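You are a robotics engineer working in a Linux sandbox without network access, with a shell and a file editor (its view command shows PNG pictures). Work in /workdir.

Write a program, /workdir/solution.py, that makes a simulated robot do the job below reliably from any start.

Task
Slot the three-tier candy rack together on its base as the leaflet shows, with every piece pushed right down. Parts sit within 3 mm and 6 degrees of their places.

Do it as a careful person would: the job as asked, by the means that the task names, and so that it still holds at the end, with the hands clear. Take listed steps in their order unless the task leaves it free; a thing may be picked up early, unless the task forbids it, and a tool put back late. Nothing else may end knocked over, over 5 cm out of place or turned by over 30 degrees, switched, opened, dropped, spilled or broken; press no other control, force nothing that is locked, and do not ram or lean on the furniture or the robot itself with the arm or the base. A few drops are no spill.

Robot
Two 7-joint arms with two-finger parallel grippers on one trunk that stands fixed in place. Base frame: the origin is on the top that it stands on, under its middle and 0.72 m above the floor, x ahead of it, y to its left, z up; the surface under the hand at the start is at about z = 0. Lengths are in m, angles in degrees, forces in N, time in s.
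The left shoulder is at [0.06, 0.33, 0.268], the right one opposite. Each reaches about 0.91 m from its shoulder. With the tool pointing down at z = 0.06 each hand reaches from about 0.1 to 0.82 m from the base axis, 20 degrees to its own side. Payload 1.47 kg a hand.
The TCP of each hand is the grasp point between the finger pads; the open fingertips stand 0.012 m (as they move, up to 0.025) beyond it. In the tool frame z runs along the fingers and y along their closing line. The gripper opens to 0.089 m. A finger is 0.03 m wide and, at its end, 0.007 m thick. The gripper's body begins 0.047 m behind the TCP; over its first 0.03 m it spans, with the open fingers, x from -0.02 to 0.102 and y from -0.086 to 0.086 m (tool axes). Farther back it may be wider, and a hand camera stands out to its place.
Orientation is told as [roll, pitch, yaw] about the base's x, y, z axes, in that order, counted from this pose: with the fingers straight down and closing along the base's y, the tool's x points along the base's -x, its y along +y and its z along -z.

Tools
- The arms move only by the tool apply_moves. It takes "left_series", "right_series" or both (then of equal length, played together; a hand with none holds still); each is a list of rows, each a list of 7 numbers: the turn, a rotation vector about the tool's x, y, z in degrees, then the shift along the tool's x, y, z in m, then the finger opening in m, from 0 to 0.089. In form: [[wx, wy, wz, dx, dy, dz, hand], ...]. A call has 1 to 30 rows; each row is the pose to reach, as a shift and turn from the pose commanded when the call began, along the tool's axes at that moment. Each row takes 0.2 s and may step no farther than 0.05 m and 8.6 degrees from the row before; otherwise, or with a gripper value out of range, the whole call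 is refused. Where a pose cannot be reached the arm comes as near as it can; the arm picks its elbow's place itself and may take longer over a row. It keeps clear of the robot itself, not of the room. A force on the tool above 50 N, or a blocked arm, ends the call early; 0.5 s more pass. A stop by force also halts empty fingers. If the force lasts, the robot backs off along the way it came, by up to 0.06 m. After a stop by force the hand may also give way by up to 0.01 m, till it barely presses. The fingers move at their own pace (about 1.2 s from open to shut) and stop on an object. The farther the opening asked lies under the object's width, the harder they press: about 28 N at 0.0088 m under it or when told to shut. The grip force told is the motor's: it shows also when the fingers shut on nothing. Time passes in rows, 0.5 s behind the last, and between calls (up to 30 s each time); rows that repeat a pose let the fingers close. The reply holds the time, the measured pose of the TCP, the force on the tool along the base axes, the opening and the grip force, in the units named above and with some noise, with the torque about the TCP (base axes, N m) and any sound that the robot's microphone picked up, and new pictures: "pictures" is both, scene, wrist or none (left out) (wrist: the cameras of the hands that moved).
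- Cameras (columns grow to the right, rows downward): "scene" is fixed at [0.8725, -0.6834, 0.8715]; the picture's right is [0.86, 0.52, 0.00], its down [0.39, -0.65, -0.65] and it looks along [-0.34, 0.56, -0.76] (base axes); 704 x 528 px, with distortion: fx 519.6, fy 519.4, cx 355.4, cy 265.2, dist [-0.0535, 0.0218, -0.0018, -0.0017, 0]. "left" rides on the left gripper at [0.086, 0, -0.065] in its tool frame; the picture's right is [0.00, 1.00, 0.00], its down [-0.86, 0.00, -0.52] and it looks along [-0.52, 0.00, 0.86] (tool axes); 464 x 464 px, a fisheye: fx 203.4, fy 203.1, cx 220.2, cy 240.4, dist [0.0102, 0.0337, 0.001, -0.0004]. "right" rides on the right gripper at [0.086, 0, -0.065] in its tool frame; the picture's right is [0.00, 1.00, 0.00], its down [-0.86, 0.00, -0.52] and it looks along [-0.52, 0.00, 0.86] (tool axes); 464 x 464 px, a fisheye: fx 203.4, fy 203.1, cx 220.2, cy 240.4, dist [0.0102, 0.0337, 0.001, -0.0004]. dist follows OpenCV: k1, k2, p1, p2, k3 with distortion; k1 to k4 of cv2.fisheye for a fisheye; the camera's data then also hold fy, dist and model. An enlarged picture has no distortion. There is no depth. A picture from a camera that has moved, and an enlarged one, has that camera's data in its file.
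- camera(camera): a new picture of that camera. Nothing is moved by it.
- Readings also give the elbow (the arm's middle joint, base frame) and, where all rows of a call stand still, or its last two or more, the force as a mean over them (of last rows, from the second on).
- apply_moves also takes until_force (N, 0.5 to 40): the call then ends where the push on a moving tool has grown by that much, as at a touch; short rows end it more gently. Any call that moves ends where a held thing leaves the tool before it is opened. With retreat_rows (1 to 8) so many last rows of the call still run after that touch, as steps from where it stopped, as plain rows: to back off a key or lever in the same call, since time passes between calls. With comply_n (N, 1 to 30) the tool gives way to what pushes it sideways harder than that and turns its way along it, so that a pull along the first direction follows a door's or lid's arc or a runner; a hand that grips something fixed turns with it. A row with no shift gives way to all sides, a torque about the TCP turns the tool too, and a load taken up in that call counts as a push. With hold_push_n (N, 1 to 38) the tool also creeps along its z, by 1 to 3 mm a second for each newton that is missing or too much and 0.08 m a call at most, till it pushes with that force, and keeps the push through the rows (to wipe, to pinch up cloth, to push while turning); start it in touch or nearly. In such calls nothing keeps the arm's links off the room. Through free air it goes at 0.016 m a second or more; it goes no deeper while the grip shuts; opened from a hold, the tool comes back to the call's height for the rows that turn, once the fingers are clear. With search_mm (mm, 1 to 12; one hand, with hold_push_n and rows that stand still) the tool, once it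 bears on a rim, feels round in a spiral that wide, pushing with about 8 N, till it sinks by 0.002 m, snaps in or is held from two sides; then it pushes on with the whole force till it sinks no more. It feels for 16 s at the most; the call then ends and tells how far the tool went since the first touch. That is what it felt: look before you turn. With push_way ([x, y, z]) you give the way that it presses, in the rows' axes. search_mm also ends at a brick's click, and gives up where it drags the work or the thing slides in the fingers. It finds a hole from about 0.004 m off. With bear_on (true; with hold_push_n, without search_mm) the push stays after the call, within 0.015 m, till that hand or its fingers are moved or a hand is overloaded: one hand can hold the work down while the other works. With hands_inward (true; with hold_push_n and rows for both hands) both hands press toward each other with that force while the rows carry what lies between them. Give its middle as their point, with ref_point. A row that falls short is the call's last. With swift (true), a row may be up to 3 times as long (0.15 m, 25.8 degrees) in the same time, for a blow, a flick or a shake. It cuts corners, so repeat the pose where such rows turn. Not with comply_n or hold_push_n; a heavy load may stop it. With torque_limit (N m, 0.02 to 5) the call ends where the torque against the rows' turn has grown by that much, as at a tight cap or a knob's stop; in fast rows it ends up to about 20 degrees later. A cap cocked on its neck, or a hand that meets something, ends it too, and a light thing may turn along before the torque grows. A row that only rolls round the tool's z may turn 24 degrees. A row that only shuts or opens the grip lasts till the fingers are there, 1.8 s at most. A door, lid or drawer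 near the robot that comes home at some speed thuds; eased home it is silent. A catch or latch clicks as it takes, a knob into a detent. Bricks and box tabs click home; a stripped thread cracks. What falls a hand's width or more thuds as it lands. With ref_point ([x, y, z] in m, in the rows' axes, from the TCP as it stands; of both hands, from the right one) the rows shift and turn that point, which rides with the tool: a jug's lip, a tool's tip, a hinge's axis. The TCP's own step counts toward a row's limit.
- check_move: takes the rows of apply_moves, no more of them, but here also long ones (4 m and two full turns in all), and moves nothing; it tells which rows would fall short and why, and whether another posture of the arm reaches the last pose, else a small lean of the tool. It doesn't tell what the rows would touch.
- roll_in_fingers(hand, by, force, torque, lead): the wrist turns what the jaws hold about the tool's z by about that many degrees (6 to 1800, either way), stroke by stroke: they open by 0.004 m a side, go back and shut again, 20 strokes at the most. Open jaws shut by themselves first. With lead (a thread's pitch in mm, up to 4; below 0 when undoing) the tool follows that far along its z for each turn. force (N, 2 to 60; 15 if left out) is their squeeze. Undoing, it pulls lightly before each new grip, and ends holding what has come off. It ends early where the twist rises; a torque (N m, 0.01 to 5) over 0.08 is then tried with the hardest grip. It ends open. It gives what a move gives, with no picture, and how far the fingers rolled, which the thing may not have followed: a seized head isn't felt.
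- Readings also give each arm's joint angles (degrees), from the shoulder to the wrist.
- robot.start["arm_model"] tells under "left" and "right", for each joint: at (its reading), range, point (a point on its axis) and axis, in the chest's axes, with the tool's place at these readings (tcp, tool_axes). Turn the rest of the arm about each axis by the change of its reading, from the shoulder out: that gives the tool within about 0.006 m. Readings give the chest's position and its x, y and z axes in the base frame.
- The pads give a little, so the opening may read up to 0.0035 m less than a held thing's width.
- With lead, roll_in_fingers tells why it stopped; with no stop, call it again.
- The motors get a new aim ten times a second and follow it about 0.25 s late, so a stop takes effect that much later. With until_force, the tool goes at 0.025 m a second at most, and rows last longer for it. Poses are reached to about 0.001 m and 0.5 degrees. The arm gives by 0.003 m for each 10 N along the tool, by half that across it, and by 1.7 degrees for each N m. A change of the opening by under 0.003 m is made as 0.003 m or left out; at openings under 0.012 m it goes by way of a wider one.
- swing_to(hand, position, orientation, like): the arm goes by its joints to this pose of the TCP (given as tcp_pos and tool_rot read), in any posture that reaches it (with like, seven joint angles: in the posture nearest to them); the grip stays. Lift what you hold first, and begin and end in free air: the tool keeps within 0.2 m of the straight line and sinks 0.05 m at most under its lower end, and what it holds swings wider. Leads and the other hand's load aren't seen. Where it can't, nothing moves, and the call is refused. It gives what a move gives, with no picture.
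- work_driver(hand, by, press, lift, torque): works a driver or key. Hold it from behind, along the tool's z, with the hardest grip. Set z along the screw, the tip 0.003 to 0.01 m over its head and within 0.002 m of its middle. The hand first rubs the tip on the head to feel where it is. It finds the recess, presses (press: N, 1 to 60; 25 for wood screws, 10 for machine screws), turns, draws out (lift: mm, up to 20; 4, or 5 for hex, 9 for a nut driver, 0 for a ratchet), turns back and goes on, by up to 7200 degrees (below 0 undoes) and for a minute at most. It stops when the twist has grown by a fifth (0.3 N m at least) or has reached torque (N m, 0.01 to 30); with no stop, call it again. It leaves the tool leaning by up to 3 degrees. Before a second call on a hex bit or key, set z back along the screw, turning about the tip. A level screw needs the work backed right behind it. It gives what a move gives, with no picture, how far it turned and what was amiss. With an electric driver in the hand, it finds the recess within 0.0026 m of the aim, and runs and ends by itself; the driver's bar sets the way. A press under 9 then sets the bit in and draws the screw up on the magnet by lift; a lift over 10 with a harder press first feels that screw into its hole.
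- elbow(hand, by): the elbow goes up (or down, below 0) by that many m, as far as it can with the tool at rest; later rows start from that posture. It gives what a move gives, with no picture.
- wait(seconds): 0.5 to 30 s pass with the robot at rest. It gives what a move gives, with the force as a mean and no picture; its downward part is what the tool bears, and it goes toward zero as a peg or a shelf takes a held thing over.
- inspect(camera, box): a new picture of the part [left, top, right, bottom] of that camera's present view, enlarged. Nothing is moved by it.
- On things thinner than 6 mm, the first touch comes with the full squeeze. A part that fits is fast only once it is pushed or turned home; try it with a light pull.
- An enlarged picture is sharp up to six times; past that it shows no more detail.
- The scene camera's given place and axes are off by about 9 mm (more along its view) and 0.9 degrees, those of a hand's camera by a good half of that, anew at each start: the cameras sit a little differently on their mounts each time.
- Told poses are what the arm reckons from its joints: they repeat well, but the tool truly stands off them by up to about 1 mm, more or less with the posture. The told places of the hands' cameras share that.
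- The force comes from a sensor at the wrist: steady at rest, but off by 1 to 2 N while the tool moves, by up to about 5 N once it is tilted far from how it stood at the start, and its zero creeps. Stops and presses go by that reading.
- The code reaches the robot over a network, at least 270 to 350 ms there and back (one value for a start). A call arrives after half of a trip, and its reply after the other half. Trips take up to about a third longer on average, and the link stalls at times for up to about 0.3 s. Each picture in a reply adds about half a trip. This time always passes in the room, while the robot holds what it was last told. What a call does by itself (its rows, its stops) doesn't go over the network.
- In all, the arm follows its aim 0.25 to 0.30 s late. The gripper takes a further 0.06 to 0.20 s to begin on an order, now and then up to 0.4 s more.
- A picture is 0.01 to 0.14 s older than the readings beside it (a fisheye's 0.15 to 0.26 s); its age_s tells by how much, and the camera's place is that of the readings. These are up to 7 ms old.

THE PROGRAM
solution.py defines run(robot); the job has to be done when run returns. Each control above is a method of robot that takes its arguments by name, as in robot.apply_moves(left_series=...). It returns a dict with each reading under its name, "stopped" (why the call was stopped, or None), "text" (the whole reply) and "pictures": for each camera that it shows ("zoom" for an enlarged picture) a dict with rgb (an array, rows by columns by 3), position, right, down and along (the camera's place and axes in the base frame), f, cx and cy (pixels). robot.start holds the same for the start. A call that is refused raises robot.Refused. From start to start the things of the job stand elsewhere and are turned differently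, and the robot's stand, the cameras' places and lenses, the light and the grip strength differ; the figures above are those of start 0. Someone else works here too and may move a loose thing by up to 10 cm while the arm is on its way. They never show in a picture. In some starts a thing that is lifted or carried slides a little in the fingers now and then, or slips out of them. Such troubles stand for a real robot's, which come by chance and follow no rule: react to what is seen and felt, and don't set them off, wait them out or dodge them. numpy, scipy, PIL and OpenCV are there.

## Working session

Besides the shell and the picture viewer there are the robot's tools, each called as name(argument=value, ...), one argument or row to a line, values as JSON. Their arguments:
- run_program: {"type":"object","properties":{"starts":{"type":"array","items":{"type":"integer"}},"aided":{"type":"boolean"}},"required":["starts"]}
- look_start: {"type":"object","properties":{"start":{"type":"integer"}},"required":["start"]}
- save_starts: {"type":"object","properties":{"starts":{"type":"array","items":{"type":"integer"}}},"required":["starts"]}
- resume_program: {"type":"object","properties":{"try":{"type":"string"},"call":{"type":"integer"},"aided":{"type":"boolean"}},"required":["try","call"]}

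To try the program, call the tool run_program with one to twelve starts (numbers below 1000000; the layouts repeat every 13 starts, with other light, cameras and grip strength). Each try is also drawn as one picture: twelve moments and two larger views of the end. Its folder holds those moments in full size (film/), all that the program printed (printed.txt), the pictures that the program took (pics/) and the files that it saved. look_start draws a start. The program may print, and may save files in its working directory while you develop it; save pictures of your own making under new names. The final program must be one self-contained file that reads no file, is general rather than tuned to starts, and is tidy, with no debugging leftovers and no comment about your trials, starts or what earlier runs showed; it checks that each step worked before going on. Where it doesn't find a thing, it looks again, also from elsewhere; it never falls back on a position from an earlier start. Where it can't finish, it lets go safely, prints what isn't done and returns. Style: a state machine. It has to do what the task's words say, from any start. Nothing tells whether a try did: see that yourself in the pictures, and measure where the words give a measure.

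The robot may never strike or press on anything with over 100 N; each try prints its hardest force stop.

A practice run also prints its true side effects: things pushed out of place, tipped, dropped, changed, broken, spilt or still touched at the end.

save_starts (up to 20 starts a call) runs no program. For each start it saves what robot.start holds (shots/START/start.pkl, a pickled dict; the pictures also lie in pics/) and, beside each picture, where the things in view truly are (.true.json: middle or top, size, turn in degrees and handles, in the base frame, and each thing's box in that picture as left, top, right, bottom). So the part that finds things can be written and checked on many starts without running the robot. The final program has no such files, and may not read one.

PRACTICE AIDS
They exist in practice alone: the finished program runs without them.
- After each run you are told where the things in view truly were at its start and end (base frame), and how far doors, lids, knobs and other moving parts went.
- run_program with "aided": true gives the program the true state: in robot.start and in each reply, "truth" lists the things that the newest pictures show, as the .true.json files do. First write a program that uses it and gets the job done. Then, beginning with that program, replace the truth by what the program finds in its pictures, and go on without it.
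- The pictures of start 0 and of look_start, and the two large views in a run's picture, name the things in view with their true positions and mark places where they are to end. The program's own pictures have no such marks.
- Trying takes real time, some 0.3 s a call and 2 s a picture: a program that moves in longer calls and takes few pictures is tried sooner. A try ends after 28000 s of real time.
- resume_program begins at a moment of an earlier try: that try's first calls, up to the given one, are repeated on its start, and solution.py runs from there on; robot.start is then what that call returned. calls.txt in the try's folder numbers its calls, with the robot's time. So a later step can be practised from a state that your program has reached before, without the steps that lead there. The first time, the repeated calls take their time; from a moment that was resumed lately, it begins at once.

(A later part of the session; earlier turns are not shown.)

View /tmp/m.png

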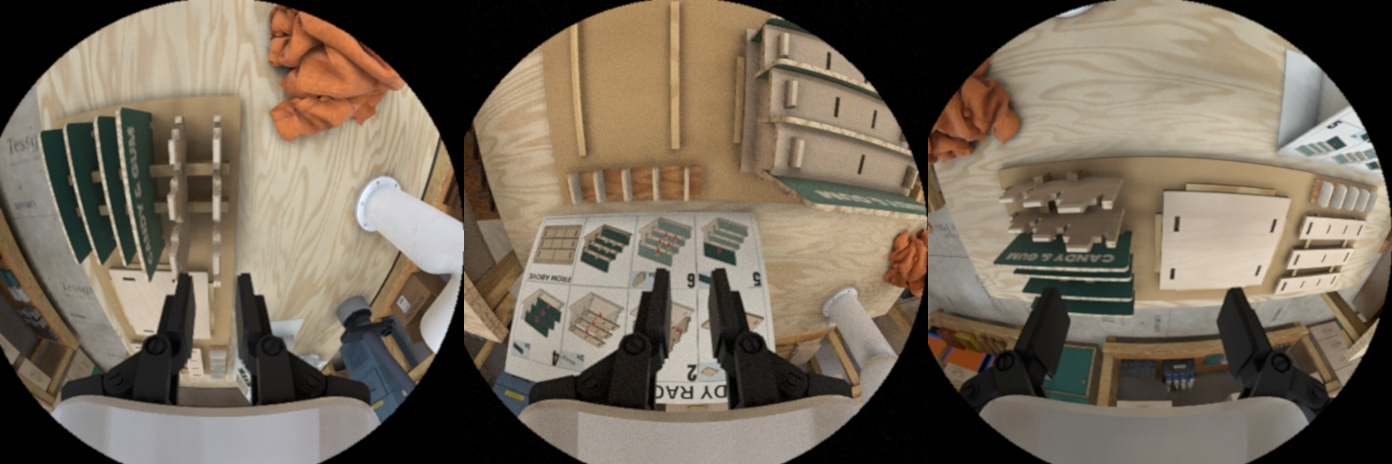

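```bash
cd /workdir/dev; ls -la; wc -l p*.py; cat build.sh; cat p1_model.py
```

```text
total 240
drwxr-xr-x 3 agent agent  4096 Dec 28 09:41 .
drwxr-xr-x 7 agent agent  4096 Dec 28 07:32 ..
-rwxr-xr-x 1 agent agent   301 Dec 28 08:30 build.sh
-rw-r--r-- 1 agent agent   501 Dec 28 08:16 cal8.pkl
-rw-r--r-- 1 agent agent  3281 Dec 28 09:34 dbg.py
-rw-r--r-- 1 agent agent  6735 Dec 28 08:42 dbg_run.py
-rw-r--r-- 1 agent agent   618 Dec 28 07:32 e1.py
-rw-r--r-- 1 agent agent  1519 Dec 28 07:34 e2.py
-rw-r--r-- 1 agent agent  1914 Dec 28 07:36 e3.py
-rw-r--r-- 1 agent agent  6896 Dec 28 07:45 e4.py
-rw-r--r-- 1 agent agent  2564 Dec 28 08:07 e5.py
-rw-r--r-- 1 agent agent  4311 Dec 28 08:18 e6.py
-rw-r--r-- 1 agent agent  3032 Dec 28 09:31 e7.py
-rw-r--r-- 1 agent agent  1223 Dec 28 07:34 kin0.py
-rw-r--r-- 1 agent agent  1935 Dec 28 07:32 lib0.py
-rw-r--r-- 1 agent agent  1114 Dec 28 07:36 lib1.py
drwxr-xr-x 2 agent agent  4096 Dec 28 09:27 old
-rw-r--r-- 1 agent agent 14577 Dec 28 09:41 p1_model.py
-rw-r--r-- 1 agent agent 21380 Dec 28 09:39 p2_vision.py
-rw-r--r-- 1 agent agent  8972 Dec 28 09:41 p3_arm.py
-rw-r--r-- 1 agent agent 18779 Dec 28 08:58 p4_job.py
-rw-r--r-- 1 agent agent  6845 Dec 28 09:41 p4_kit.py
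-rw-r--r-- 1 agent agent  1639 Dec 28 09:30 replay.py
-rw-r--r-- 1 agent agent  1101 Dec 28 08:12 t1.py
-rw-r--r-- 1 agent agent   903 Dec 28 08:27 t10.py
-rw-r--r-- 1 agent agent   553 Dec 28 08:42 t11.py
-rw-r--r-- 1 agent agent   578 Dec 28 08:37 t12.py
-rw-r--r-- 1 agent agent   688 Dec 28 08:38 t13.py
-rw-r--r-- 1 agent agent   292 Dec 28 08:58 t14.py
-rw-r--r-- 1 agent agent   320 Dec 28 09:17 t15.py
-rw-r--r-- 1 agent agent   319 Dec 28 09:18 t16.py
-rw-r--r-- 1 agent agent  1893 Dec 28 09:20 t17.py
-rw-r--r-- 1 agent agent  1332 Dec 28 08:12 t2.py
-rw-r--r-- 1 agent agent   496 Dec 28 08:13 t3.py
-rw-r--r-- 1 agent agent   243 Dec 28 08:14 t4.py
-rw-r--r-- 1 agent agent  1306 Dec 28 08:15 t5.py
-rw-r--r-- 1 agent agent  1249 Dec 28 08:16 t6.py
-rw-r--r-- 1 agent agent  1437 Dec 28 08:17 t7.py
-rw-r--r-- 1 agent agent  1373 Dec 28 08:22 t8.py
-rw-r--r-- 1 agent agent   744 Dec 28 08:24 t9.py
-rw-r--r-- 1 agent agent  2003 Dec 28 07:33 vis0.py
  356 p1_model.py
  387 p2_vision.py
  179 p3_arm.py
  383 p4_job.py
  128 p4_kit.py
 1433 total
#!/bin/bash
cd /workdir/dev
if [ "$1" = final ]; then cat p1_model.py p2_vision.py p3_arm.py p4_job.py > ../solution.py; else cat p1_model.py p2_vision.py p3_arm.py p4_job.py dbg_run.py > ../solution.py; fi
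python -c "import ast;ast.parse(open('/workdir/solution.py').read())" && wc -l ../solution.py
"""Slot the three-tier candy rack together on its base.

Every piece is found with the wrist cameras by fitting its outline to the picture, gripped, measured
again in the hand over its place, lowered with a compliant, force-limited push and checked afterwards.

Jig frame: origin in the middle of the base's top, x towards the rack's front, y to the left, z up.
"""
import functools
import itertools

import cv2
import numpy as np
from scipy.spatial import cKDTree
from scipy.spatial.transform import Rotation

MM = 1e-3
DEG = np.pi / 180
EX, EY, EZ = np.eye(3)


# ---------------------------------------------------------------- poses

def frame(position=(0, 0, 0), yaw=0.0, pitch=0.0, roll=0.0):
    """A 4 x 4 pose from a position and angles in degrees."""
    pose = np.eye(4)
    pose[:3, :3] = Rotation.from_euler("xyz", [roll, pitch, yaw], degrees=True).as_matrix()
    pose[:3, 3] = position
    return pose


def nudge(six):
    """A pose from a shift in mm and a rotation vector in degrees."""
    pose = np.eye(4)
    pose[:3, :3] = cv2.Rodrigues(np.asarray(six[3:6], float) * DEG)[0]
    pose[:3, 3] = np.asarray(six[:3]) * MM
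    return pose


def as_nudge(pose):
    return np.r_[pose[:3, 3] / MM, Rotation.from_matrix(pose[:3, :3]).as_rotvec(degrees=True)]


def inverse(pose):
    back = np.eye(4)
    back[:3, :3] = pose[:3, :3].T
    back[:3, 3] = -pose[:3, :3].T @ pose[:3, 3]
    return back


def carry(pose, points):
    return np.asarray(points) @ pose[:3, :3].T + pose[:3, 3]


def moved(pose, x=0.0, y=0.0, z=0.0):
    """The pose shifted along the axes of the frame that it is given in."""
    return frame((x, y, z)) @ pose


def at_height(pose, height):
    return moved(pose, z=height - pose[2, 3])


def heading(pose):
    return np.degrees(np.arctan2(pose[1, 0], pose[0, 0]))


def wrap(angle):
    return (angle + 180) % 360 - 180


def unit(vector):
    return np.asarray(vector, float) / np.linalg.norm(vector)


def pointing(position, z_axis, x_hint):
    """The pose with this z axis whose x axis comes nearest to the hint."""
    pose, y_axis = frame(position), unit(np.cross(z_axis, x_hint))
    pose[:3, :3] = np.transpose([np.cross(y_axis, unit(z_axis)), y_axis, unit(z_axis)])
    return pose


def between(a, b, part):
    """The pose that lies this part of the way from a to b, with the origin on the straight line."""
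    return a @ nudge(part * as_nudge(inverse(a) @ b))


def advanced(pose, distance):
    """The pose shifted along its own z axis."""
    return moved(pose, *pose[:3, 2] * distance)


def spot(x, y, z, yaw=0.0):
    """A level pose from millimetres."""
    return frame(np.array([x, y, z]) * MM, yaw)


POINTING_DOWN = frame(pitch=180)
HALF_TURN = frame(yaw=180)
CAMERA_MOUNT = frame((0.086, 0, -0.065), yaw=90, roll=-31.15)


def tool(position, yaw, pitch=0.0):
    """The pose of a tool that points down, in the angles that the robot tells."""
    return frame(position, yaw, pitch) @ POINTING_DOWN


# ---------------------------------------------------------------- solids: lists of (pose, boxes)

def boxes_of(*extents):
    """Boxes as lowest and highest corners, from their ranges in x, y and z in mm."""
    return np.sort(np.array(extents, float), axis=2).transpose(0, 2, 1) * MM


def corners_of(solids):
    picks = np.array(list(itertools.product((0, 1), repeat=3)))
    return np.vstack([carry(pose, boxes[:, picks, [0, 1, 2]].reshape(-1, 3)) for pose, boxes in solids])


def clearance(solids, others):
    """A lower bound of the distance between two lists of solids; negative where they overlap."""
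    def unpack(group):
        return (np.vstack([carry(pose, boxes.mean(1)) for pose, boxes in group]),
                np.vstack([(boxes[:, 1] - boxes[:, 0])[:, :, None] / 2 * pose[:3, :3].T for pose, boxes in group]))

    if not others:
        return np.inf
    (middle_a, a), (middle_b, b) = unpack(solids), unpack(others)
    a, b = np.broadcast_arrays(a[:, None], b[None])
    halves = np.concatenate([a, b], 2)
    axes = np.concatenate([halves, np.cross(a[:, :, :, None], b[:, :, None]).reshape(*a.shape[:2], 9, 3) + 1e-12], 2)
    axes /= np.linalg.norm(axes, axis=3, keepdims=True)
    apart = np.abs(np.einsum("abki,abi->abk", axes, middle_b[None] - middle_a[:, None]))
    return float((apart - np.abs(axes @ halves.swapaxes(2, 3)).sum(3)).max(2).min())


def fingertip(gap):
    """How far the fingertips stand beyond the TCP at this opening."""
    return 0.0245 - 0.013 * ((gap - 0.017) / 0.072) ** 2


def hand_solids(pose, gap):
    """The camera (first), the gripper's body, the wrist and the fingers."""
    half, tip = gap / 2 / MM, fingertip(gap) / MM
    extents = [((74, 110), (-14, 14), (-101, -66)), ((36, 80), (-6, 6), (-128, -92)),
               ((-23, 29), (-51, 51), (-85, -47)), ((-33, 36), (-51, 51), (-160, -85)),
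               ((-56, -33), (-17, 17), (-122, -81)), ((-40, 40), (-40, 40), (-295, -160))]
    for x, inner, outer, back, front in ((16, half, half + 7.7, tip - 41, tip), (8.5, half, half + 14, tip - 41, tip - 8),
                                         (14, half, half + 18, -50, tip - 41), (6.5, half, half + 33, -60, tip - 49),
                                         (6.5, half, 54 + 0.76 * half, -90, tip - 61)):
        extents += [((-x, x), (sign * inner, sign * outer), (back, front)) for sign in (1, -1)]
    return [(pose, boxes_of(*extents))]


# ---------------------------------------------------------------- shapes (mm)

class Shape:
    """Points along the visible edges of a thing, and boxes that fill it."""

    def __init__(self, name):
        self.name = name
        self.rows, self.lines, self.extents, self.slanted = [], [], [], []

    def edge(self, start, end, normal_a, normal_b, dark_side=(0, 0, 0), spacing=3.0):
        """A straight edge between two faces with these normals."""
        start, end = np.array(start, float), np.array(end, float)
        length = np.linalg.norm(end - start)
        margin = min(1.5, 0.3 * length)
        count = int(round((length - 2 * margin) / spacing)) + 1
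        way = (end - start) / length
        self.lines.append((length * MM, start * MM, end * MM))
        for s in np.linspace(margin, length - margin, count) if count > 1 else [length / 2]:
            self.rows.append([(start + s * way) * MM, way, unit(normal_a), unit(normal_b), dark_side])

    def box(self, x, y, z):
        self.extents.append((x, y, z))

    def rim(self, middle, length, width, slot=False):
        """The edges of a level rectangle: the top of a block, or the mouth of a dark slot."""
        for out, along, a, b in ((EX, EY, length, width), (-EX, EY, length, width),
                                 (EY, EX, width, length), (-EY, EX, width, length)):
            self.edge(middle + (out * a - along * b) / 2, middle + (out * a + along * b) / 2, EZ,
                      -out if slot else out, -out * slot, 1.5 if slot else 4.0)

    def block(self, x, y, z):
        self.rim(np.array([np.mean(x), np.mean(y), max(z)]), np.ptp(x), np.ptp(y))
        self.box(x, y, z)

    def plate(self, outline, thickness, spacing=3.0):
        """An upright board from its outline in x and z, counter-clockwise; None skips a stretch."""
        corners = [None if c is None else np.array([c[0], 0.0, c[1]]) for c in outline]
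        half = EY * thickness / 2
        for before, a, b in zip(corners[-1:] + corners, corners, corners[1:] + corners[:1]):
            if a is None or b is None:
                continue
            out = np.cross(EY, unit(b - a))
            if before is not None and np.cross(EY, a - before) @ (b - a) < 0:
                self.edge(a - half, a + half, np.cross(EY, a - before), out, spacing=0.8)
            for sign in (1, -1):
                self.edge(a + sign * half, b + sign * half, sign * EY, out, spacing=spacing)

    def tab(self, x, width, thickness, root, tip, chamfer=(2.0, 3.8)):
        """A tongue with a chamfered end."""
        up = EZ * np.sign(tip - root)
        neck = tip - chamfer[1] * up[2]
        for out, along, a, b in ((EX, EY, width, thickness), (-EX, EY, width, thickness),
                                 (EY, EX, thickness, width), (-EY, EX, thickness, width)):
            slope = out * chamfer[1] + up * chamfer[0]
            low = np.array([x, 0, neck]) + out * a / 2
            high = np.array([x, 0, tip]) + out * (a / 2 - chamfer[0])
            self.edge(low - along * b / 2, low + along * b / 2, out, slope, spacing=2.0)
            self.edge(high - along * (b / 2 - chamfer[0]), high + along * (b / 2 - chamfer[0]), up, slope, spacing=2.0)
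        for sx, sy in itertools.product((1, -1), repeat=2):
            corner = np.array([x + sx * width / 2, sy * thickness / 2, 0])
            self.edge(corner + EZ * root, corner + EZ * neck, sx * EX, sy * EY, spacing=2.0)
        self.box((x - width / 2, x + width / 2), (-thickness / 2, thickness / 2), (root, neck))

    def done(self):
        self.points, self.ways, self.normal_a, self.normal_b, self.dark = np.array(self.rows, float).transpose(1, 0, 2)
        self.rounded = np.sum(self.normal_a * self.normal_b, 1) > 0.95
        self.lines = sorted(self.lines, key=lambda line: -line[0])
        self.lines = [line for line in self.lines[:12] if line[0] > 0.15 * self.lines[0][0]]
        self.middle = (self.points.min(0) + self.points.max(0)) / 2
        self.parts = [(np.eye(4), boxes_of(*self.extents))] + self.slanted
        return self

    def at(self, pose):
        """The solids of this shape at a pose."""
        return [(pose @ part, boxes) for part, boxes in self.parts]


TABLE_Z = -29.0
BOARD_Z = -15.0
SIDE_Y = 100.0
FEET_X = (-50.0, 65.0)
FOOT_DEPTH = 14.0
TIER_X = (62.0, 0.0, -62.0)
TIER_Z = (50.0, 75.0, 100.0)
TAB_HEIGHT = 24.0
SHELF_THICKNESS = 9.0
NOTCH_X = (93.0, 31.0, -31.0, -93.0)
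NOTCH_Z = (12.4, 37.4, 62.4, 87.4)
NOTCH_DEPTH = 12.0
LIP_HEIGHT = 75.0
HEADER_HEIGHT = 112.0
LANE_Y = 33.3
DIVIDER_TAB = 8.0


def jig_shape():
    """The board with its comb, rails, divider holder and fences, on the table."""
    shape = Shape("jig")
    shape.block((-165, 165), (-440, 440), (TABLE_Z, BOARD_Z))
    shape.block((-156, -104), (185, 415), (BOARD_Z, -5))
    for sign in (1, -1):
        shape.block((-147, 147), (-300 + 21 * sign, -300 + 39 * sign), (BOARD_Z, 17))
        shape.block((-78, 150), (300 + 69 * sign, 300 + 81 * sign), (BOARD_Z, -5))
        shape.block((111 * sign, 119 * sign), (-85, 85), (BOARD_Z, -4))
        shape.block((-65, 65), (126 * sign, 134 * sign), (BOARD_Z, -4))
    shape.box((-900, 900), (-900, 900), (TABLE_Z - 500, TABLE_Z))
    return shape.done()


def base_shape():
    shape = Shape("base")
    shape.block((-110, 110), (-125, 125), (BOARD_Z, 0))
    for x, y in itertools.product(FEET_X, (-SIDE_Y, SIDE_Y)):
        shape.rim(np.array([x, y, 0]), 30.6, 9.6, slot=True)
    return shape.done()


def shelf_shape(name, lanes):
    shape = Shape(name)
    shape.block((-120, 120), (-27.5, 27.5), (-SHELF_THICKNESS, 0))
    for sign in (1, -1):
        shape.rim(EX * sign * (SIDE_Y + 0.2), 10, 30.6, slot=True)
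    for x in lanes:
        shape.rim(EX * x, 6.6, 24.6, slot=True)
    return shape.done()


def side_shape():
    shape = Shape("side")
    outline = [(108, 0), (108, 24.6), (98.3, 24.6), (96.3, 21.1), (96.3, NOTCH_Z[0]), (89.7, NOTCH_Z[0])]
    for x, z, notch in zip(TIER_X, TIER_Z, NOTCH_Z[1:]):
        outline += [(x + 27.7, z - 3.5), (x + 25.7, z), (x + 15, z), None, (x - 15, z), (x - 25.7, z),
                    (x - 27.7, z - 3.5), (x - 27.7, notch), (x - 34.3, notch)]
        shape.box((x - 27.7, x + 27.7), (-4.5, 4.5), (0, z - 1))
        shape.box((x - 34.3, x - 27.7), (-4.5, 4.5), (0, notch))
        shape.tab(x, 30, 9, z, z + TAB_HEIGHT)
    outline += [(-96.3, 108.5), (-98.3, 112), (-108, 112), (-108, 0)]
    for x in FEET_X:
        outline += [(x - 15, 0), None, (x + 15, 0)]
        shape.tab(x, 30, 9, 0, -FOOT_DEPTH - 0.3)
    shape.plate(outline, 9)
    shape.box((96.3, 108), (-4.5, 4.5), (0, 23))
    shape.box((89.7, 96.3), (-4.5, 4.5), (0, NOTCH_Z[0]))
    shape.box((-108, -96.3), (-4.5, 4.5), (0, 111))
    return shape.done()


def rounded_top(half_length, height, radius):
    arc = [(half_length - radius + radius * np.cos(a), height - radius + radius * np.sin(a))
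           for a in np.linspace(0, np.pi / 2, 7)]
    return arc + [(-x, z) for x, z in arc[::-1]]


def panel_shape(name, height):
    shape = Shape(name)
    outline = [(120, 0)] + rounded_top(120, height - 0.1, 8.8) + [(-120, 0)]
    for x in (-SIDE_Y, SIDE_Y):
        outline += [(x - 7, 0), (x - 5, 2.3), (x - 5, NOTCH_DEPTH), (x + 5, NOTCH_DEPTH), (x + 5, 2.3), (x + 7, 0)]
    shape.plate(outline, 5.7)
    shape.box((-120, 120), (-2.9, 2.9), (NOTCH_DEPTH, height - 7))
    shape.box((-113, 113), (-2.9, 2.9), (NOTCH_DEPTH, height))
    shape.box((-94, 94), (-2.9, 2.9), (0, NOTCH_DEPTH))
    return shape.done()


def divider_shape():
    shape = Shape("divider")
    shape.plate([(26, 0.3)] + rounded_top(26, 26, 8) + [(-26, 0.3), (-12, 0.3), None, (12, 0.3)], 5.7, spacing=1.5)
    shape.tab(0, 24, 5.7, 0, -DIVIDER_TAB, (1.5, 2.3))
    shape.box((-26, 26), (-2.9, 2.9), (0.3, 20))
    shape.box((-20, 20), (-2.9, 2.9), (0.3, 26))
    return shape.done()


def leaflet_shape():
    """The leaflet's card stand: a foot, the printed face sloping up from its front edge, and two gussets."""
    shape = Shape("leaflet")
    face = frame(roll=60.3)
    top, heel, shoulder, ankle = 305 * face[:3, 1], 193 * EY, 234 * face[:3, 1], 184 * EY
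    shape.edge(-210 * EX, 210 * EX, face[:3, 2], -EZ, spacing=8)
    for end, normal in ((top, face[:3, 2]), (heel, EZ)):
        shape.edge(end - 210 * EX, end + 210 * EX, normal, -normal, spacing=8)
        for side in (210 * EX, -210 * EX):
            shape.edge(side, side + end, normal, -normal, spacing=8)
    for x in (-126, 126):
        shape.edge(x * EX + shoulder, x * EX + ankle, EX, -EX, spacing=8)
        for part in np.arange(0.1, 1, 0.1):
            back = ankle + part * (shoulder - ankle)
            shape.box((x - 1, x + 1), (part * shoulder[1], back[1]), (0, back[2]))
    shape.box((-209, 209), (3, 192), (-1, 1))
    shape.slanted.append((face, boxes_of(((-209, 209), (3, 304), (-1, 1)))))
    return shape.done()


JIG = jig_shape()
BASE = base_shape()
SIDE = side_shape()
SHELF = shelf_shape("two-slot shelf", (-LANE_Y, LANE_Y))
TOP_SHELF = shelf_shape("one-slot shelf", (0,))
LIP = panel_shape("lip", LIP_HEIGHT)
HEADER = panel_shape("header", HEADER_HEIGHT)
DIVIDER = divider_shape()
LEAFLET = leaflet_shape()
```

```bash
cd /workdir/dev; cat p2_vision.py
```

```text
# ---------------------------------------------------------------- pictures and outline fitting

DARK_LEVEL = 0.03


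class View:
    """One picture with its lens; `told` is the camera's pose as the robot reckons it."""

    def __init__(self, picture):
        self.data = picture
        self.image = cv2.GaussianBlur((picture["rgb"].astype(np.float32) / 255) ** 2, (0, 0), 0.6)
        self.told = np.eye(4)
        axes = np.array([picture["right"], picture["down"], picture["along"]]).T
        self.told[:3, :3] = Rotation.from_matrix(axes).as_matrix()
        self.told[:3, 3] = picture["position"]
        self.pose = self.told
        self.hiders, self.slopes = [], {}
        self.novel = np.ones((*self.image.shape[:2], 1), np.float32)

    def project(self, points):
        """Pixels of points that are given in the camera's frame."""
        data = self.data
        x, y, z = np.moveaxis(points, -1, 0)
        if data.get("model") == "fisheye":
            k = data["dist"]
            radius = np.hypot(x, y) + 1e-12
            angle = np.minimum(np.arctan2(radius, z), 1.6)
            a2 = angle * angle
            scale = angle * (1 + a2 * (k[0] + a2 * (k[1] + a2 * (k[2] + a2 * k[3])))) / radius
            x, y = x * scale, y * scale
        else:
            z = np.maximum(z, 1e-4)
            x, y = np.clip(x / z, -3, 3), np.clip(y / z, -3, 3)
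            if data.get("model") == "radial":
                k = data["dist"]
                r2 = x * x + y * y
                gain = 1 + r2 * (k[0] + r2 * (k[1] + r2 * k[4]))
                x, y = (x * gain + 2 * k[2] * x * y + k[3] * (r2 + 2 * x * x),
                        y * gain + k[2] * (r2 + 2 * y * y) + 2 * k[3] * x * y)
        return np.stack([data["f"] * x + data["cx"], data.get("fy", data["f"]) * y + data["cy"]], -1)

    def inside(self, pixels, margin=4):
        height, width = self.image.shape[:2]
        x, y = np.moveaxis(pixels, -1, 0)
        good = (x > margin) & (y > margin) & (x < width - 1 - margin) & (y < height - 1 - margin)
        if self.data.get("model") == "fisheye":
            good &= np.hypot(x - self.data["cx"], y - self.data["cy"]) < 0.515 * width - margin
        return good

    def sample(self, pixels, image=None):
        image = self.image if image is None else image
        flat = np.asarray(pixels, np.float32).reshape(-1, 2)
        padded = np.resize(flat, (-(-len(flat) // 1024) * 1024, 2)).reshape(-1, 1024, 2)
        values = cv2.remap(image, padded, None, cv2.INTER_LINEAR, borderMode=cv2.BORDER_REPLICATE)
        return values.reshape(padded.size // 2, -1)[:len(flat)].reshape(*pixels.shape[:-1], -1)

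    def slope_field(self, blur):
        """The colour gradient's structure tensor (xx, xy, yy), spread over `blur` pixels."""
        if blur not in self.slopes:
            level = np.log(self.image + DARK_LEVEL) / 2
            gx = cv2.Sobel(level, cv2.CV_32F, 1, 0, scale=1 / 8)
            gy = cv2.Sobel(level, cv2.CV_32F, 0, 1, scale=1 / 8)
            tensor = np.dstack([(gx * gx).mean(2), (gx * gy).mean(2), (gy * gy).mean(2)])
            strength = tensor[..., :1] + tensor[..., 2:]
            self.slopes[blur] = cv2.GaussianBlur(self.novel * tensor / (strength + 0.03 ** 2), (0, 0), blur)
        return self.slopes[blur]

    def agreement(self, pixels, ways, blur):
        """How well the picture has edges at these pixels that run these ways, from -1 to 1."""
        xx, xy, yy = np.moveaxis(self.sample(pixels, self.slope_field(blur)), -1, 0)
        wx, wy = np.moveaxis(ways, -1, 0)
        return ((xx - yy) * (wy * wy - wx * wx) - 4 * xy * wx * wy) / (wx * wx + wy * wy + 1e-12) * self.inside(pixels)

    def pixels_of(self, points):
        """Pixels of points that are given in the jig's frame."""
        return self.project(carry(inverse(self.pose), points))

    def ignore(self, things):
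        """Blank out the edges of known things, a list of (shape, pose), for the search after unknown ones."""
        known = np.zeros(self.image.shape[:2], np.uint8)
        solids = [solid for shape, pose in things for solid in shape.at(pose)]
        for shape, pose in things:
            sighting = Sighting(self, shape, lambda x: inverse(self.pose) @ pose, solids)
            sighting.choose(None)
            for pixel, along in zip(sighting.pixels, sighting.along):
                cv2.line(known, *np.round([pixel - 2 * along, pixel + 2 * along]).astype(int).tolist(), 1, 4)
        self.novel, self.slopes = 1 - known[..., None].astype(np.float32), {}


def hidden(eye, points, hiders, slack=0.3 * MM):
    """Which points lie behind one of the hiders, a list of (pose, boxes), as seen from the eye."""
    blocked = np.zeros(len(points), bool)
    for pose, boxes in hiders:
        back = inverse(pose)
        origin = carry(back, eye)
        rays = carry(back, points) - origin
        rays[np.abs(rays) < 1e-9] = 1e-9
        a = (boxes[:, None, 0] + slack - origin) / rays
        b = (boxes[:, None, 1] - slack - origin) / rays
        enter, leave = np.minimum(a, b).max(2), np.maximum(a, b).min(2)
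        blocked |= ((enter < leave) & (leave > 0) & (enter < 0.995)).any(0)
    return blocked


class Sighting:
    """The edge points of a shape that one view should show, and where the picture really has them.

    `place(x)` gives the shape's pose in the camera's frame for the unknowns x.
    """

    def __init__(self, view, shape, place, others=()):
        self.view, self.shape, self.place = view, shape, place
        to_camera = inverse(view.pose)
        self.hiders = [(to_camera @ pose, boxes) for pose, boxes in list(others) + view.hiders]

    def choose(self, x):
        shape, view, pose = self.shape, self.view, self.place(x)
        points = carry(pose, shape.points)
        rays = points / np.linalg.norm(points, axis=1)[:, None]
        facing_a = -np.sum(rays * (shape.normal_a @ pose[:3, :3].T), 1)
        facing_b = -np.sum(rays * (shape.normal_b @ pose[:3, :3].T), 1)
        pixels = view.project(points)
        along = view.project(points + MM * shape.ways @ pose[:3, :3].T) - pixels
        scale = np.linalg.norm(along, axis=1)
        good = np.where(shape.rounded, facing_a * facing_b < 0, np.maximum(facing_a, facing_b) > 0.12)
        good &= view.inside(pixels) & (scale > 0.2) & (points[:, 2] > 0.005)
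        index = np.flatnonzero(good)
        index = index[~hidden(np.zeros(3), points[index], self.hiders + shape.at(pose))]
        self.index, self.points, self.pixels = index, shape.points[index], pixels[index]
        self.along = along[index] / scale[index, None]
        self.across = self.along[:, ::-1] * [1, -1]
        dark = view.project(points[index] + MM * shape.dark[index] @ pose[:3, :3].T) - self.pixels
        self.darker = np.sign(np.round(np.sum(dark * self.across, 1), 6))
        self.share = np.clip(scale[index] * 1.5, 0.3, 1)

    def search(self, reach):
        """Find the edge nearest to each point, up to `reach` pixels across it."""
        count = len(self.points)
        self.weight, self.target = np.zeros(count), self.pixels
        if not count:
            return
        steps = np.arange(-reach - 1.5, reach + 1.51, 0.5)
        line = self.pixels[:, None] + steps[:, None] * self.across[:, None]
        profile = sum(self.view.sample(line + s * self.along[:, None]) for s in (-1, 0, 1)) / 3
        slope = profile[:, 2:] - profile[:, :-2]
        strength = np.where(self.darker[:, None] != 0, np.maximum(-self.darker[:, None] * slope.mean(2), 0),
                            np.sqrt((slope ** 2).mean(2)))
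        before, middle, after = strength[:, :-2], strength[:, 1:-1], strength[:, 2:]
        offsets = steps[2:-2]
        contrast = middle / (profile[:, 2:-2].mean(2) + DARK_LEVEL) / 2
        merit = np.where((middle >= before) & (middle > after), np.sqrt(contrast), 0) * np.exp(-(offsets / reach) ** 2)
        rows, best = np.arange(count), merit.argmax(1)
        a, b, c = before[rows, best], middle[rows, best], after[rows, best]
        offset = offsets[best] + 0.25 * np.clip((c - a) / np.maximum(2 * b - a - c, 1e-9), -1, 1)
        self.target = self.pixels + offset[:, None] * self.across
        self.weight = (merit[rows, best] > 0) * np.clip((contrast[rows, best] - 0.008) / 0.04, 0, 1) * self.share

    def misses(self, x):
        return np.sum((self.view.project(carry(self.place(x), self.points)) - self.target) * self.across, 1)

    def confirmed(self, x):
        return (self.weight > 0.15 * self.share) & (np.abs(self.misses(x)) < 0.8)

    def scores(self, candidates, blur):
        """How well the picture's edges agree with the outline for each candidate of the unknowns."""
        if not len(self.points):
            return np.zeros(len(candidates))
        pick = slice(None, None, 1 + len(self.points) * len(candidates) // 500000)
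        poses = np.array([self.place(x) for x in candidates])
        pixels = self.view.project(self.points[pick] @ poses[:, :3, :3].transpose(0, 2, 1) + poses[:, None, :3, 3])
        return self.view.agreement(pixels, self.along[pick], blur) @ self.share[pick] * pick.step


def fit(sightings, x, spread, reaches=(4, 2.5, 1.5, 1.5), prior=None):
    """Adjust the unknowns until the outlines lie on the picture's edges; returns them and their errors.

    `spread` tells how far each unknown may plausibly be from `prior`; those with none stay as they are.
    """
    x, spread = np.array(x, float), np.array(spread, float)
    prior = x.copy() if prior is None else np.array(prior, float)
    free = np.flatnonzero(spread > 0)
    for reach in reaches:
        for sighting in sightings:
            sighting.choose(x)
            sighting.search(reach)
        trust = np.concatenate([s.weight for s in sightings])
        for _ in range(3):
            misses = np.concatenate([s.misses(x) for s in sightings])
            slopes = np.array([np.concatenate([s.misses(x + 0.01 * np.eye(len(x))[i]) for s in sightings]) - misses
                               for i in free]).T / 0.01
            weight = trust / (1 + (misses / (0.25 * reach)) ** 2) ** 2 / 0.7 ** 2
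            normal = slopes.T @ (slopes * weight[:, None]) + np.diag(spread[free] ** -2)
            x[free] -= np.linalg.solve(normal, slopes.T @ (weight * misses) + (x - prior)[free] / spread[free] ** 2)
    errors = np.zeros(len(x))
    errors[free] = np.sqrt(np.diag(np.linalg.inv(normal)))
    return x, errors


def grid(x, spans):
    """All combinations of steps round x; `spans` maps an unknown's index to (range, step)."""
    axes = [np.arange(-round(span / step), round(span / step) + 1) * step for span, step in spans.values()]
    candidates = np.tile(np.array(x, float), (int(np.prod([len(a) for a in axes])), 1))
    candidates[:, list(spans)] += np.stack(np.meshgrid(*axes, indexing="ij"), -1).reshape(len(candidates), -1)
    return candidates


def best_on_grid(sightings, x, spans, blur):
    candidates = grid(x, spans)
    total = np.zeros(len(candidates))
    for sighting in sightings:
        sighting.choose(x)
        total += sighting.scores(candidates, blur)
    return candidates[total.argmax()]


def support(sightings, x):
    """The part of the expected outline that the pictures confirm."""
    return float(sum(s.confirmed(x) @ s.share for s in sightings) / max(sum(s.share.sum() for s in sightings), 1e-9))


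def plan_view(view, centre, half, cell):
    """Edge fields of the picture as laid onto the level plane through `centre`: two for lines, two for slopes."""
    steps = np.arange(-half, half + 1) * cell
    plane = np.dstack([*np.meshgrid(steps, steps), np.zeros((len(steps), len(steps)))]) + centre
    points = carry(inverse(view.pose), plane)
    pixels = view.project(points)
    seen = cv2.erode((view.inside(pixels) & (points[..., 2] > 0)).astype(np.uint8), np.ones((3, 3)))
    level = np.log(view.sample(pixels) + DARK_LEVEL) / 2
    gx, gy = (cv2.Sobel(level, cv2.CV_32F, *order, scale=1 / 8) for order in ((1, 0), (0, 1)))
    xx, xy, yy = (gx * gx).mean(2), (gx * gy).mean(2), (gy * gy).mean(2)
    power = xx + yy + 0.015 ** 2
    root = np.sqrt(xx + yy + 0.06 ** 2)
    return [field * seen for field in ((xx - yy) / power, 2 * xy / power, gx.mean(2) / root, gy.mean(2) / root)]


def scan(view, shape, pose, reach, turns, count=4, cell=2 * MM):
    """The likeliest poses of a shape that has been shifted by up to `reach` and turned by one of `turns`."""
    rotation, centre = pose[:3, :3], pose[:3, 3]
    upward = np.maximum(shape.normal_a @ rotation[2], shape.normal_b @ rotation[2]) > 0.95
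    keep = upward & (np.abs(shape.ways @ rotation[2]) < 0.2)
    points, ways, dark = (v[keep] @ rotation.T for v in (shape.points, shape.ways, shape.dark))
    radius = int(np.hypot(points[:, 0], points[:, 1]).max() / cell) + 3
    half = int(reach / cell) + radius
    levels = np.round(points[:, 2] / (4 * MM))
    fields = {level: plan_view(view, centre + EZ * points[levels == level, 2].mean(), half, cell)
              for level in np.unique(levels)}
    peaks = []
    for turn in turns:
        spin = frame(yaw=turn)[:3, :3]
        column, row = np.round((points @ spin.T)[:, :2] / cell).astype(int).T + radius
        (wx, wy), (dx, dy) = (ways @ spin.T).T[:2], (dark @ spin.T).T[:2]
        plain = ~dark.any(1)
        weights = [plain * (wy * wy - wx * wx), plain * -2 * wx * wy, -2 * dx, -2 * dy]
        total = 0
        for level, level_fields in fields.items():
            for field, weight in zip(level_fields, weights):
                kernel = np.zeros((2 * radius + 1, 2 * radius + 1), np.float32)
                np.add.at(kernel, (row, column), weight * (levels == level))
                if kernel.any():
                    total = total + cv2.filter2D(field, -1, kernel)[radius:-radius, radius:-radius]
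        total = cv2.GaussianBlur(total, (0, 0), 0.8)
        rows, columns = np.nonzero(total == cv2.dilate(total, np.ones((11, 11))))
        for i in np.argsort(-total[rows, columns])[:count]:
            peaks.append((total[rows[i], columns[i]], turn, (np.array([columns[i], rows[i]]) - half + radius) * cell))
    best = []
    for _, turn, shift in sorted(peaks, key=lambda peak: -peak[0]):
        if all(np.linalg.norm(shift - other) > 0.02 or abs(wrap(turn - other_turn)) > 15 for other_turn, other in best):
            best.append((turn, shift))
    return [frame(centre + [*shift, 0], turn) @ frame(-centre) @ pose for turn, shift in best[:count]]


class Match:
    """A shape fitted to some views, starting from a pose.

    `spread` is in mm and degrees along the shape's own axes; `spans` asks for a grid search beforehand.
    """

    def __init__(self, views, shape, pose, spread, others=(), spans=None, reaches=(4, 2.5, 1.5, 1.5)):
        self.sightings = [Sighting(view, shape, lambda x, view=view: inverse(view.pose) @ pose @ nudge(x), others)
                          for view in views]
        start = best_on_grid(self.sightings, np.zeros(6), spans, 1.0) if spans else np.zeros(6)
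        self.change, self.errors = fit(self.sightings, start, spread, reaches)
        self.shape, self.pose = shape, pose @ nudge(self.change)
        self.seen = max(len(s.points) for s in self.sightings) / len(shape.points)
        self.support = support(self.sightings, self.change)
        confirmed = np.concatenate([s.confirmed(self.change)[s.darker != 0] for s in self.sightings])
        self.slots = confirmed.mean() if len(confirmed) else 0.0


def hand_eye(views, guess):
    """The camera's mount and the base's pose that explain several views of the base, and how well they do."""
    close = views[1:-1]
    seen = [Match([view], BASE, guess, (10, 10, 15, 0.5, 0.5, 2), spans={0: (21, 3), 1: (21, 3), 2: (20, 5)}).pose
            for view in close]
    slopes = np.vstack([np.hstack([-view.pose[:3, :3], guess[:3, :3]]) for view in close])
    offsets = np.concatenate([pose[:3, 3] - guess[:3, 3] for pose in seen]) / MM
    shifts = np.linalg.solve(slopes.T @ slopes + np.diag([0.1] * 3 + [0.001] * 3), slopes.T @ offsets)
    turn = np.mean([wrap(heading(pose) - heading(guess)) for pose in seen])
    sightings = [Sighting(view, BASE, lambda x, view=view: inverse(view.pose @ nudge(x[:6])) @ guess @ nudge(x[6:]))
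                 for view in views]
    x, _ = fit(sightings, np.r_[shifts[:3], 0, 0, 0, shifts[3:], 0, 0, turn],
               (6, 6, 6, 0.7, 0.7, 0.7, 15, 15, 20, 0.1, 0.1, 3), (6, 4, 2.5, 1.5, 1.5), np.zeros(12))
    return support(sightings, x), CAMERA_MOUNT @ nudge(x[:6]), guess @ nudge(x[6:])


def edges_in_space(views, centre, depth, longest):
    """Straight edges that several undistorted views agree on, as pairs of points, the clearest first."""
    steps, stations = 140, np.linspace(0.08, 0.92, 7)
    first, last = np.indices((steps, steps)).reshape(2, -1)
    found = []
    for view in views:
        distance = np.linalg.norm(centre - view.pose[:3, 3])
        ranges = 1 / np.linspace(1 / (0.85 * distance - depth), 1 / (distance + depth), steps)
        detected = cv2.createLineSegmentDetector().detect(cv2.cvtColor(view.data["rgb"], cv2.COLOR_RGB2GRAY))[0]
        ends = np.zeros((0, 2, 2)) if detected is None else detected.reshape(-1, 2, 2)
        pixels = ends[:, :1] + np.r_[0, stations, 1][:, None] * (ends[:, 1:] - ends[:, :1])
        spans = ends[:, 1] - ends[:, 0]
        merit = view.agreement(pixels, spans[:, None], 1.5).mean(1) * np.linalg.norm(spans, axis=1)
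        for line in pixels[np.argsort(-merit)[:70]]:
            rays = np.c_[(line - [view.data["cx"], view.data["cy"]]) / view.data["f"], np.ones(len(line))]
            points = carry(view.pose, rays[:, None] * ranges[:, None])
            a, b = points[0, first], points[-1, last]
            lengths = np.linalg.norm(b - a, axis=1)
            keep = (lengths < longest) & (np.minimum(a[:, 2], b[:, 2]) > (TABLE_Z - 4) * MM)
            keep = np.flatnonzero(keep & (np.abs(ranges[first] - ranges[last]) < 0.85 * lengths))
            if not len(keep):
                continue
            picks = np.round(first[keep, None] + stations * (last - first)[keep, None]).astype(int)
            votes = []
            for other in views:
                if other is not view:
                    seen = other.pixels_of(points)
                    field = other.sample(seen, other.slope_field(1.5)) * other.inside(seen)[..., None]
                    xx, xy, yy = field[np.arange(1, len(line) - 1), picks].mean(1).T
                    wx, wy = (seen[-1, last[keep]] - seen[0, first[keep]]).T
                    votes.append(((xx - yy) * (wy * wy - wx * wx) - 4 * xy * wx * wy) / (wx * wx + wy * wy + 1e-12))
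            votes = np.sort(votes, axis=0)[:-1].mean(0)
            best = keep[votes.argmax()]
            heights = np.array([a[best, 2], b[best, 2]]) / MM
            if min(np.abs(heights - level).max() for level in (TABLE_Z, BOARD_Z)) > 2.5:
                found.append((votes.max() * np.sqrt(lengths[best]), a[best], b[best]))
    return [edge[1:] for edge in sorted(found, key=lambda edge: -edge[0])]


def outline_scores(views, shape, poses, blur):
    """How much of the shape's outline the views show for each of many poses."""
    pick = np.flatnonzero(~shape.rounded)
    pick = pick[::1 + len(pick) // 60]
    total = 0
    for view in views:
        placed = (inverse(view.pose) @ poses).astype(np.float32)
        turn, origin = placed[:, :3, :3].transpose(0, 2, 1), placed[:, None, :3, 3]
        points = shape.points[pick].astype(np.float32) @ turn + origin
        sight = (origin @ placed[:, :3, :3])[:, 0]
        facing = [sight @ normals[pick].T + np.sum(shape.points[pick] * normals[pick], 1) < 0
                  for normals in (shape.normal_a, shape.normal_b)]
        pixels = view.project(points)
        ways = view.project(points + (MM * shape.ways[pick]).astype(np.float32) @ turn) - pixels
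        total = total + np.sum(view.agreement(pixels, ways, blur) * (facing[0] | facing[1]), 1)
    return total


def likely_poses(views, shape, centre, depth, count=14):
    """Poses of a shape anyhow in space: each clear edge is tried as each of its long edges, rolled all round."""
    rolls = np.array([frame(yaw=angle) for angle in range(0, 360, 5)])
    hint = np.array([0.31, 0.57, 0.76])
    ranked = []
    for a, b in edges_in_space(views, centre, depth, shape.lines[0][0] + 0.015)[:45]:
        poses = np.vstack([pointing(seen, b - a, hint) @ rolls @ inverse(pointing(own, q - p, hint))
                           for length, *ends in shape.lines if length + 0.015 > np.linalg.norm(b - a)
                           for p, q in (ends, ends[::-1]) for seen, own in ((a, p), (b, q))])
        poses = poses[(poses[:, 2, :3] @ shape.points[::20].T).min(1) + poses[:, 2, 3] > (TABLE_Z - 8) * MM]
        if len(poses):
            scores = outline_scores(views, shape, poses, 3.0)
            ranked += [(scores[i], poses[i]) for i in np.argsort(-scores)[:6]]
    best = []
    for _, pose in sorted(ranked, key=lambda entry: -entry[0]):
        if len(best) < count and all(misfit(shape, pose, other) > 2 * MM for other in best):
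            best.append(pose)
    return best


def misfit(shape, a, b):
    """The mean distance between the shape's outlines at two poses, whichever way round it lies."""
    return cKDTree(carry(a, shape.points)).query(carry(b, shape.points[::4]))[0].mean()
```

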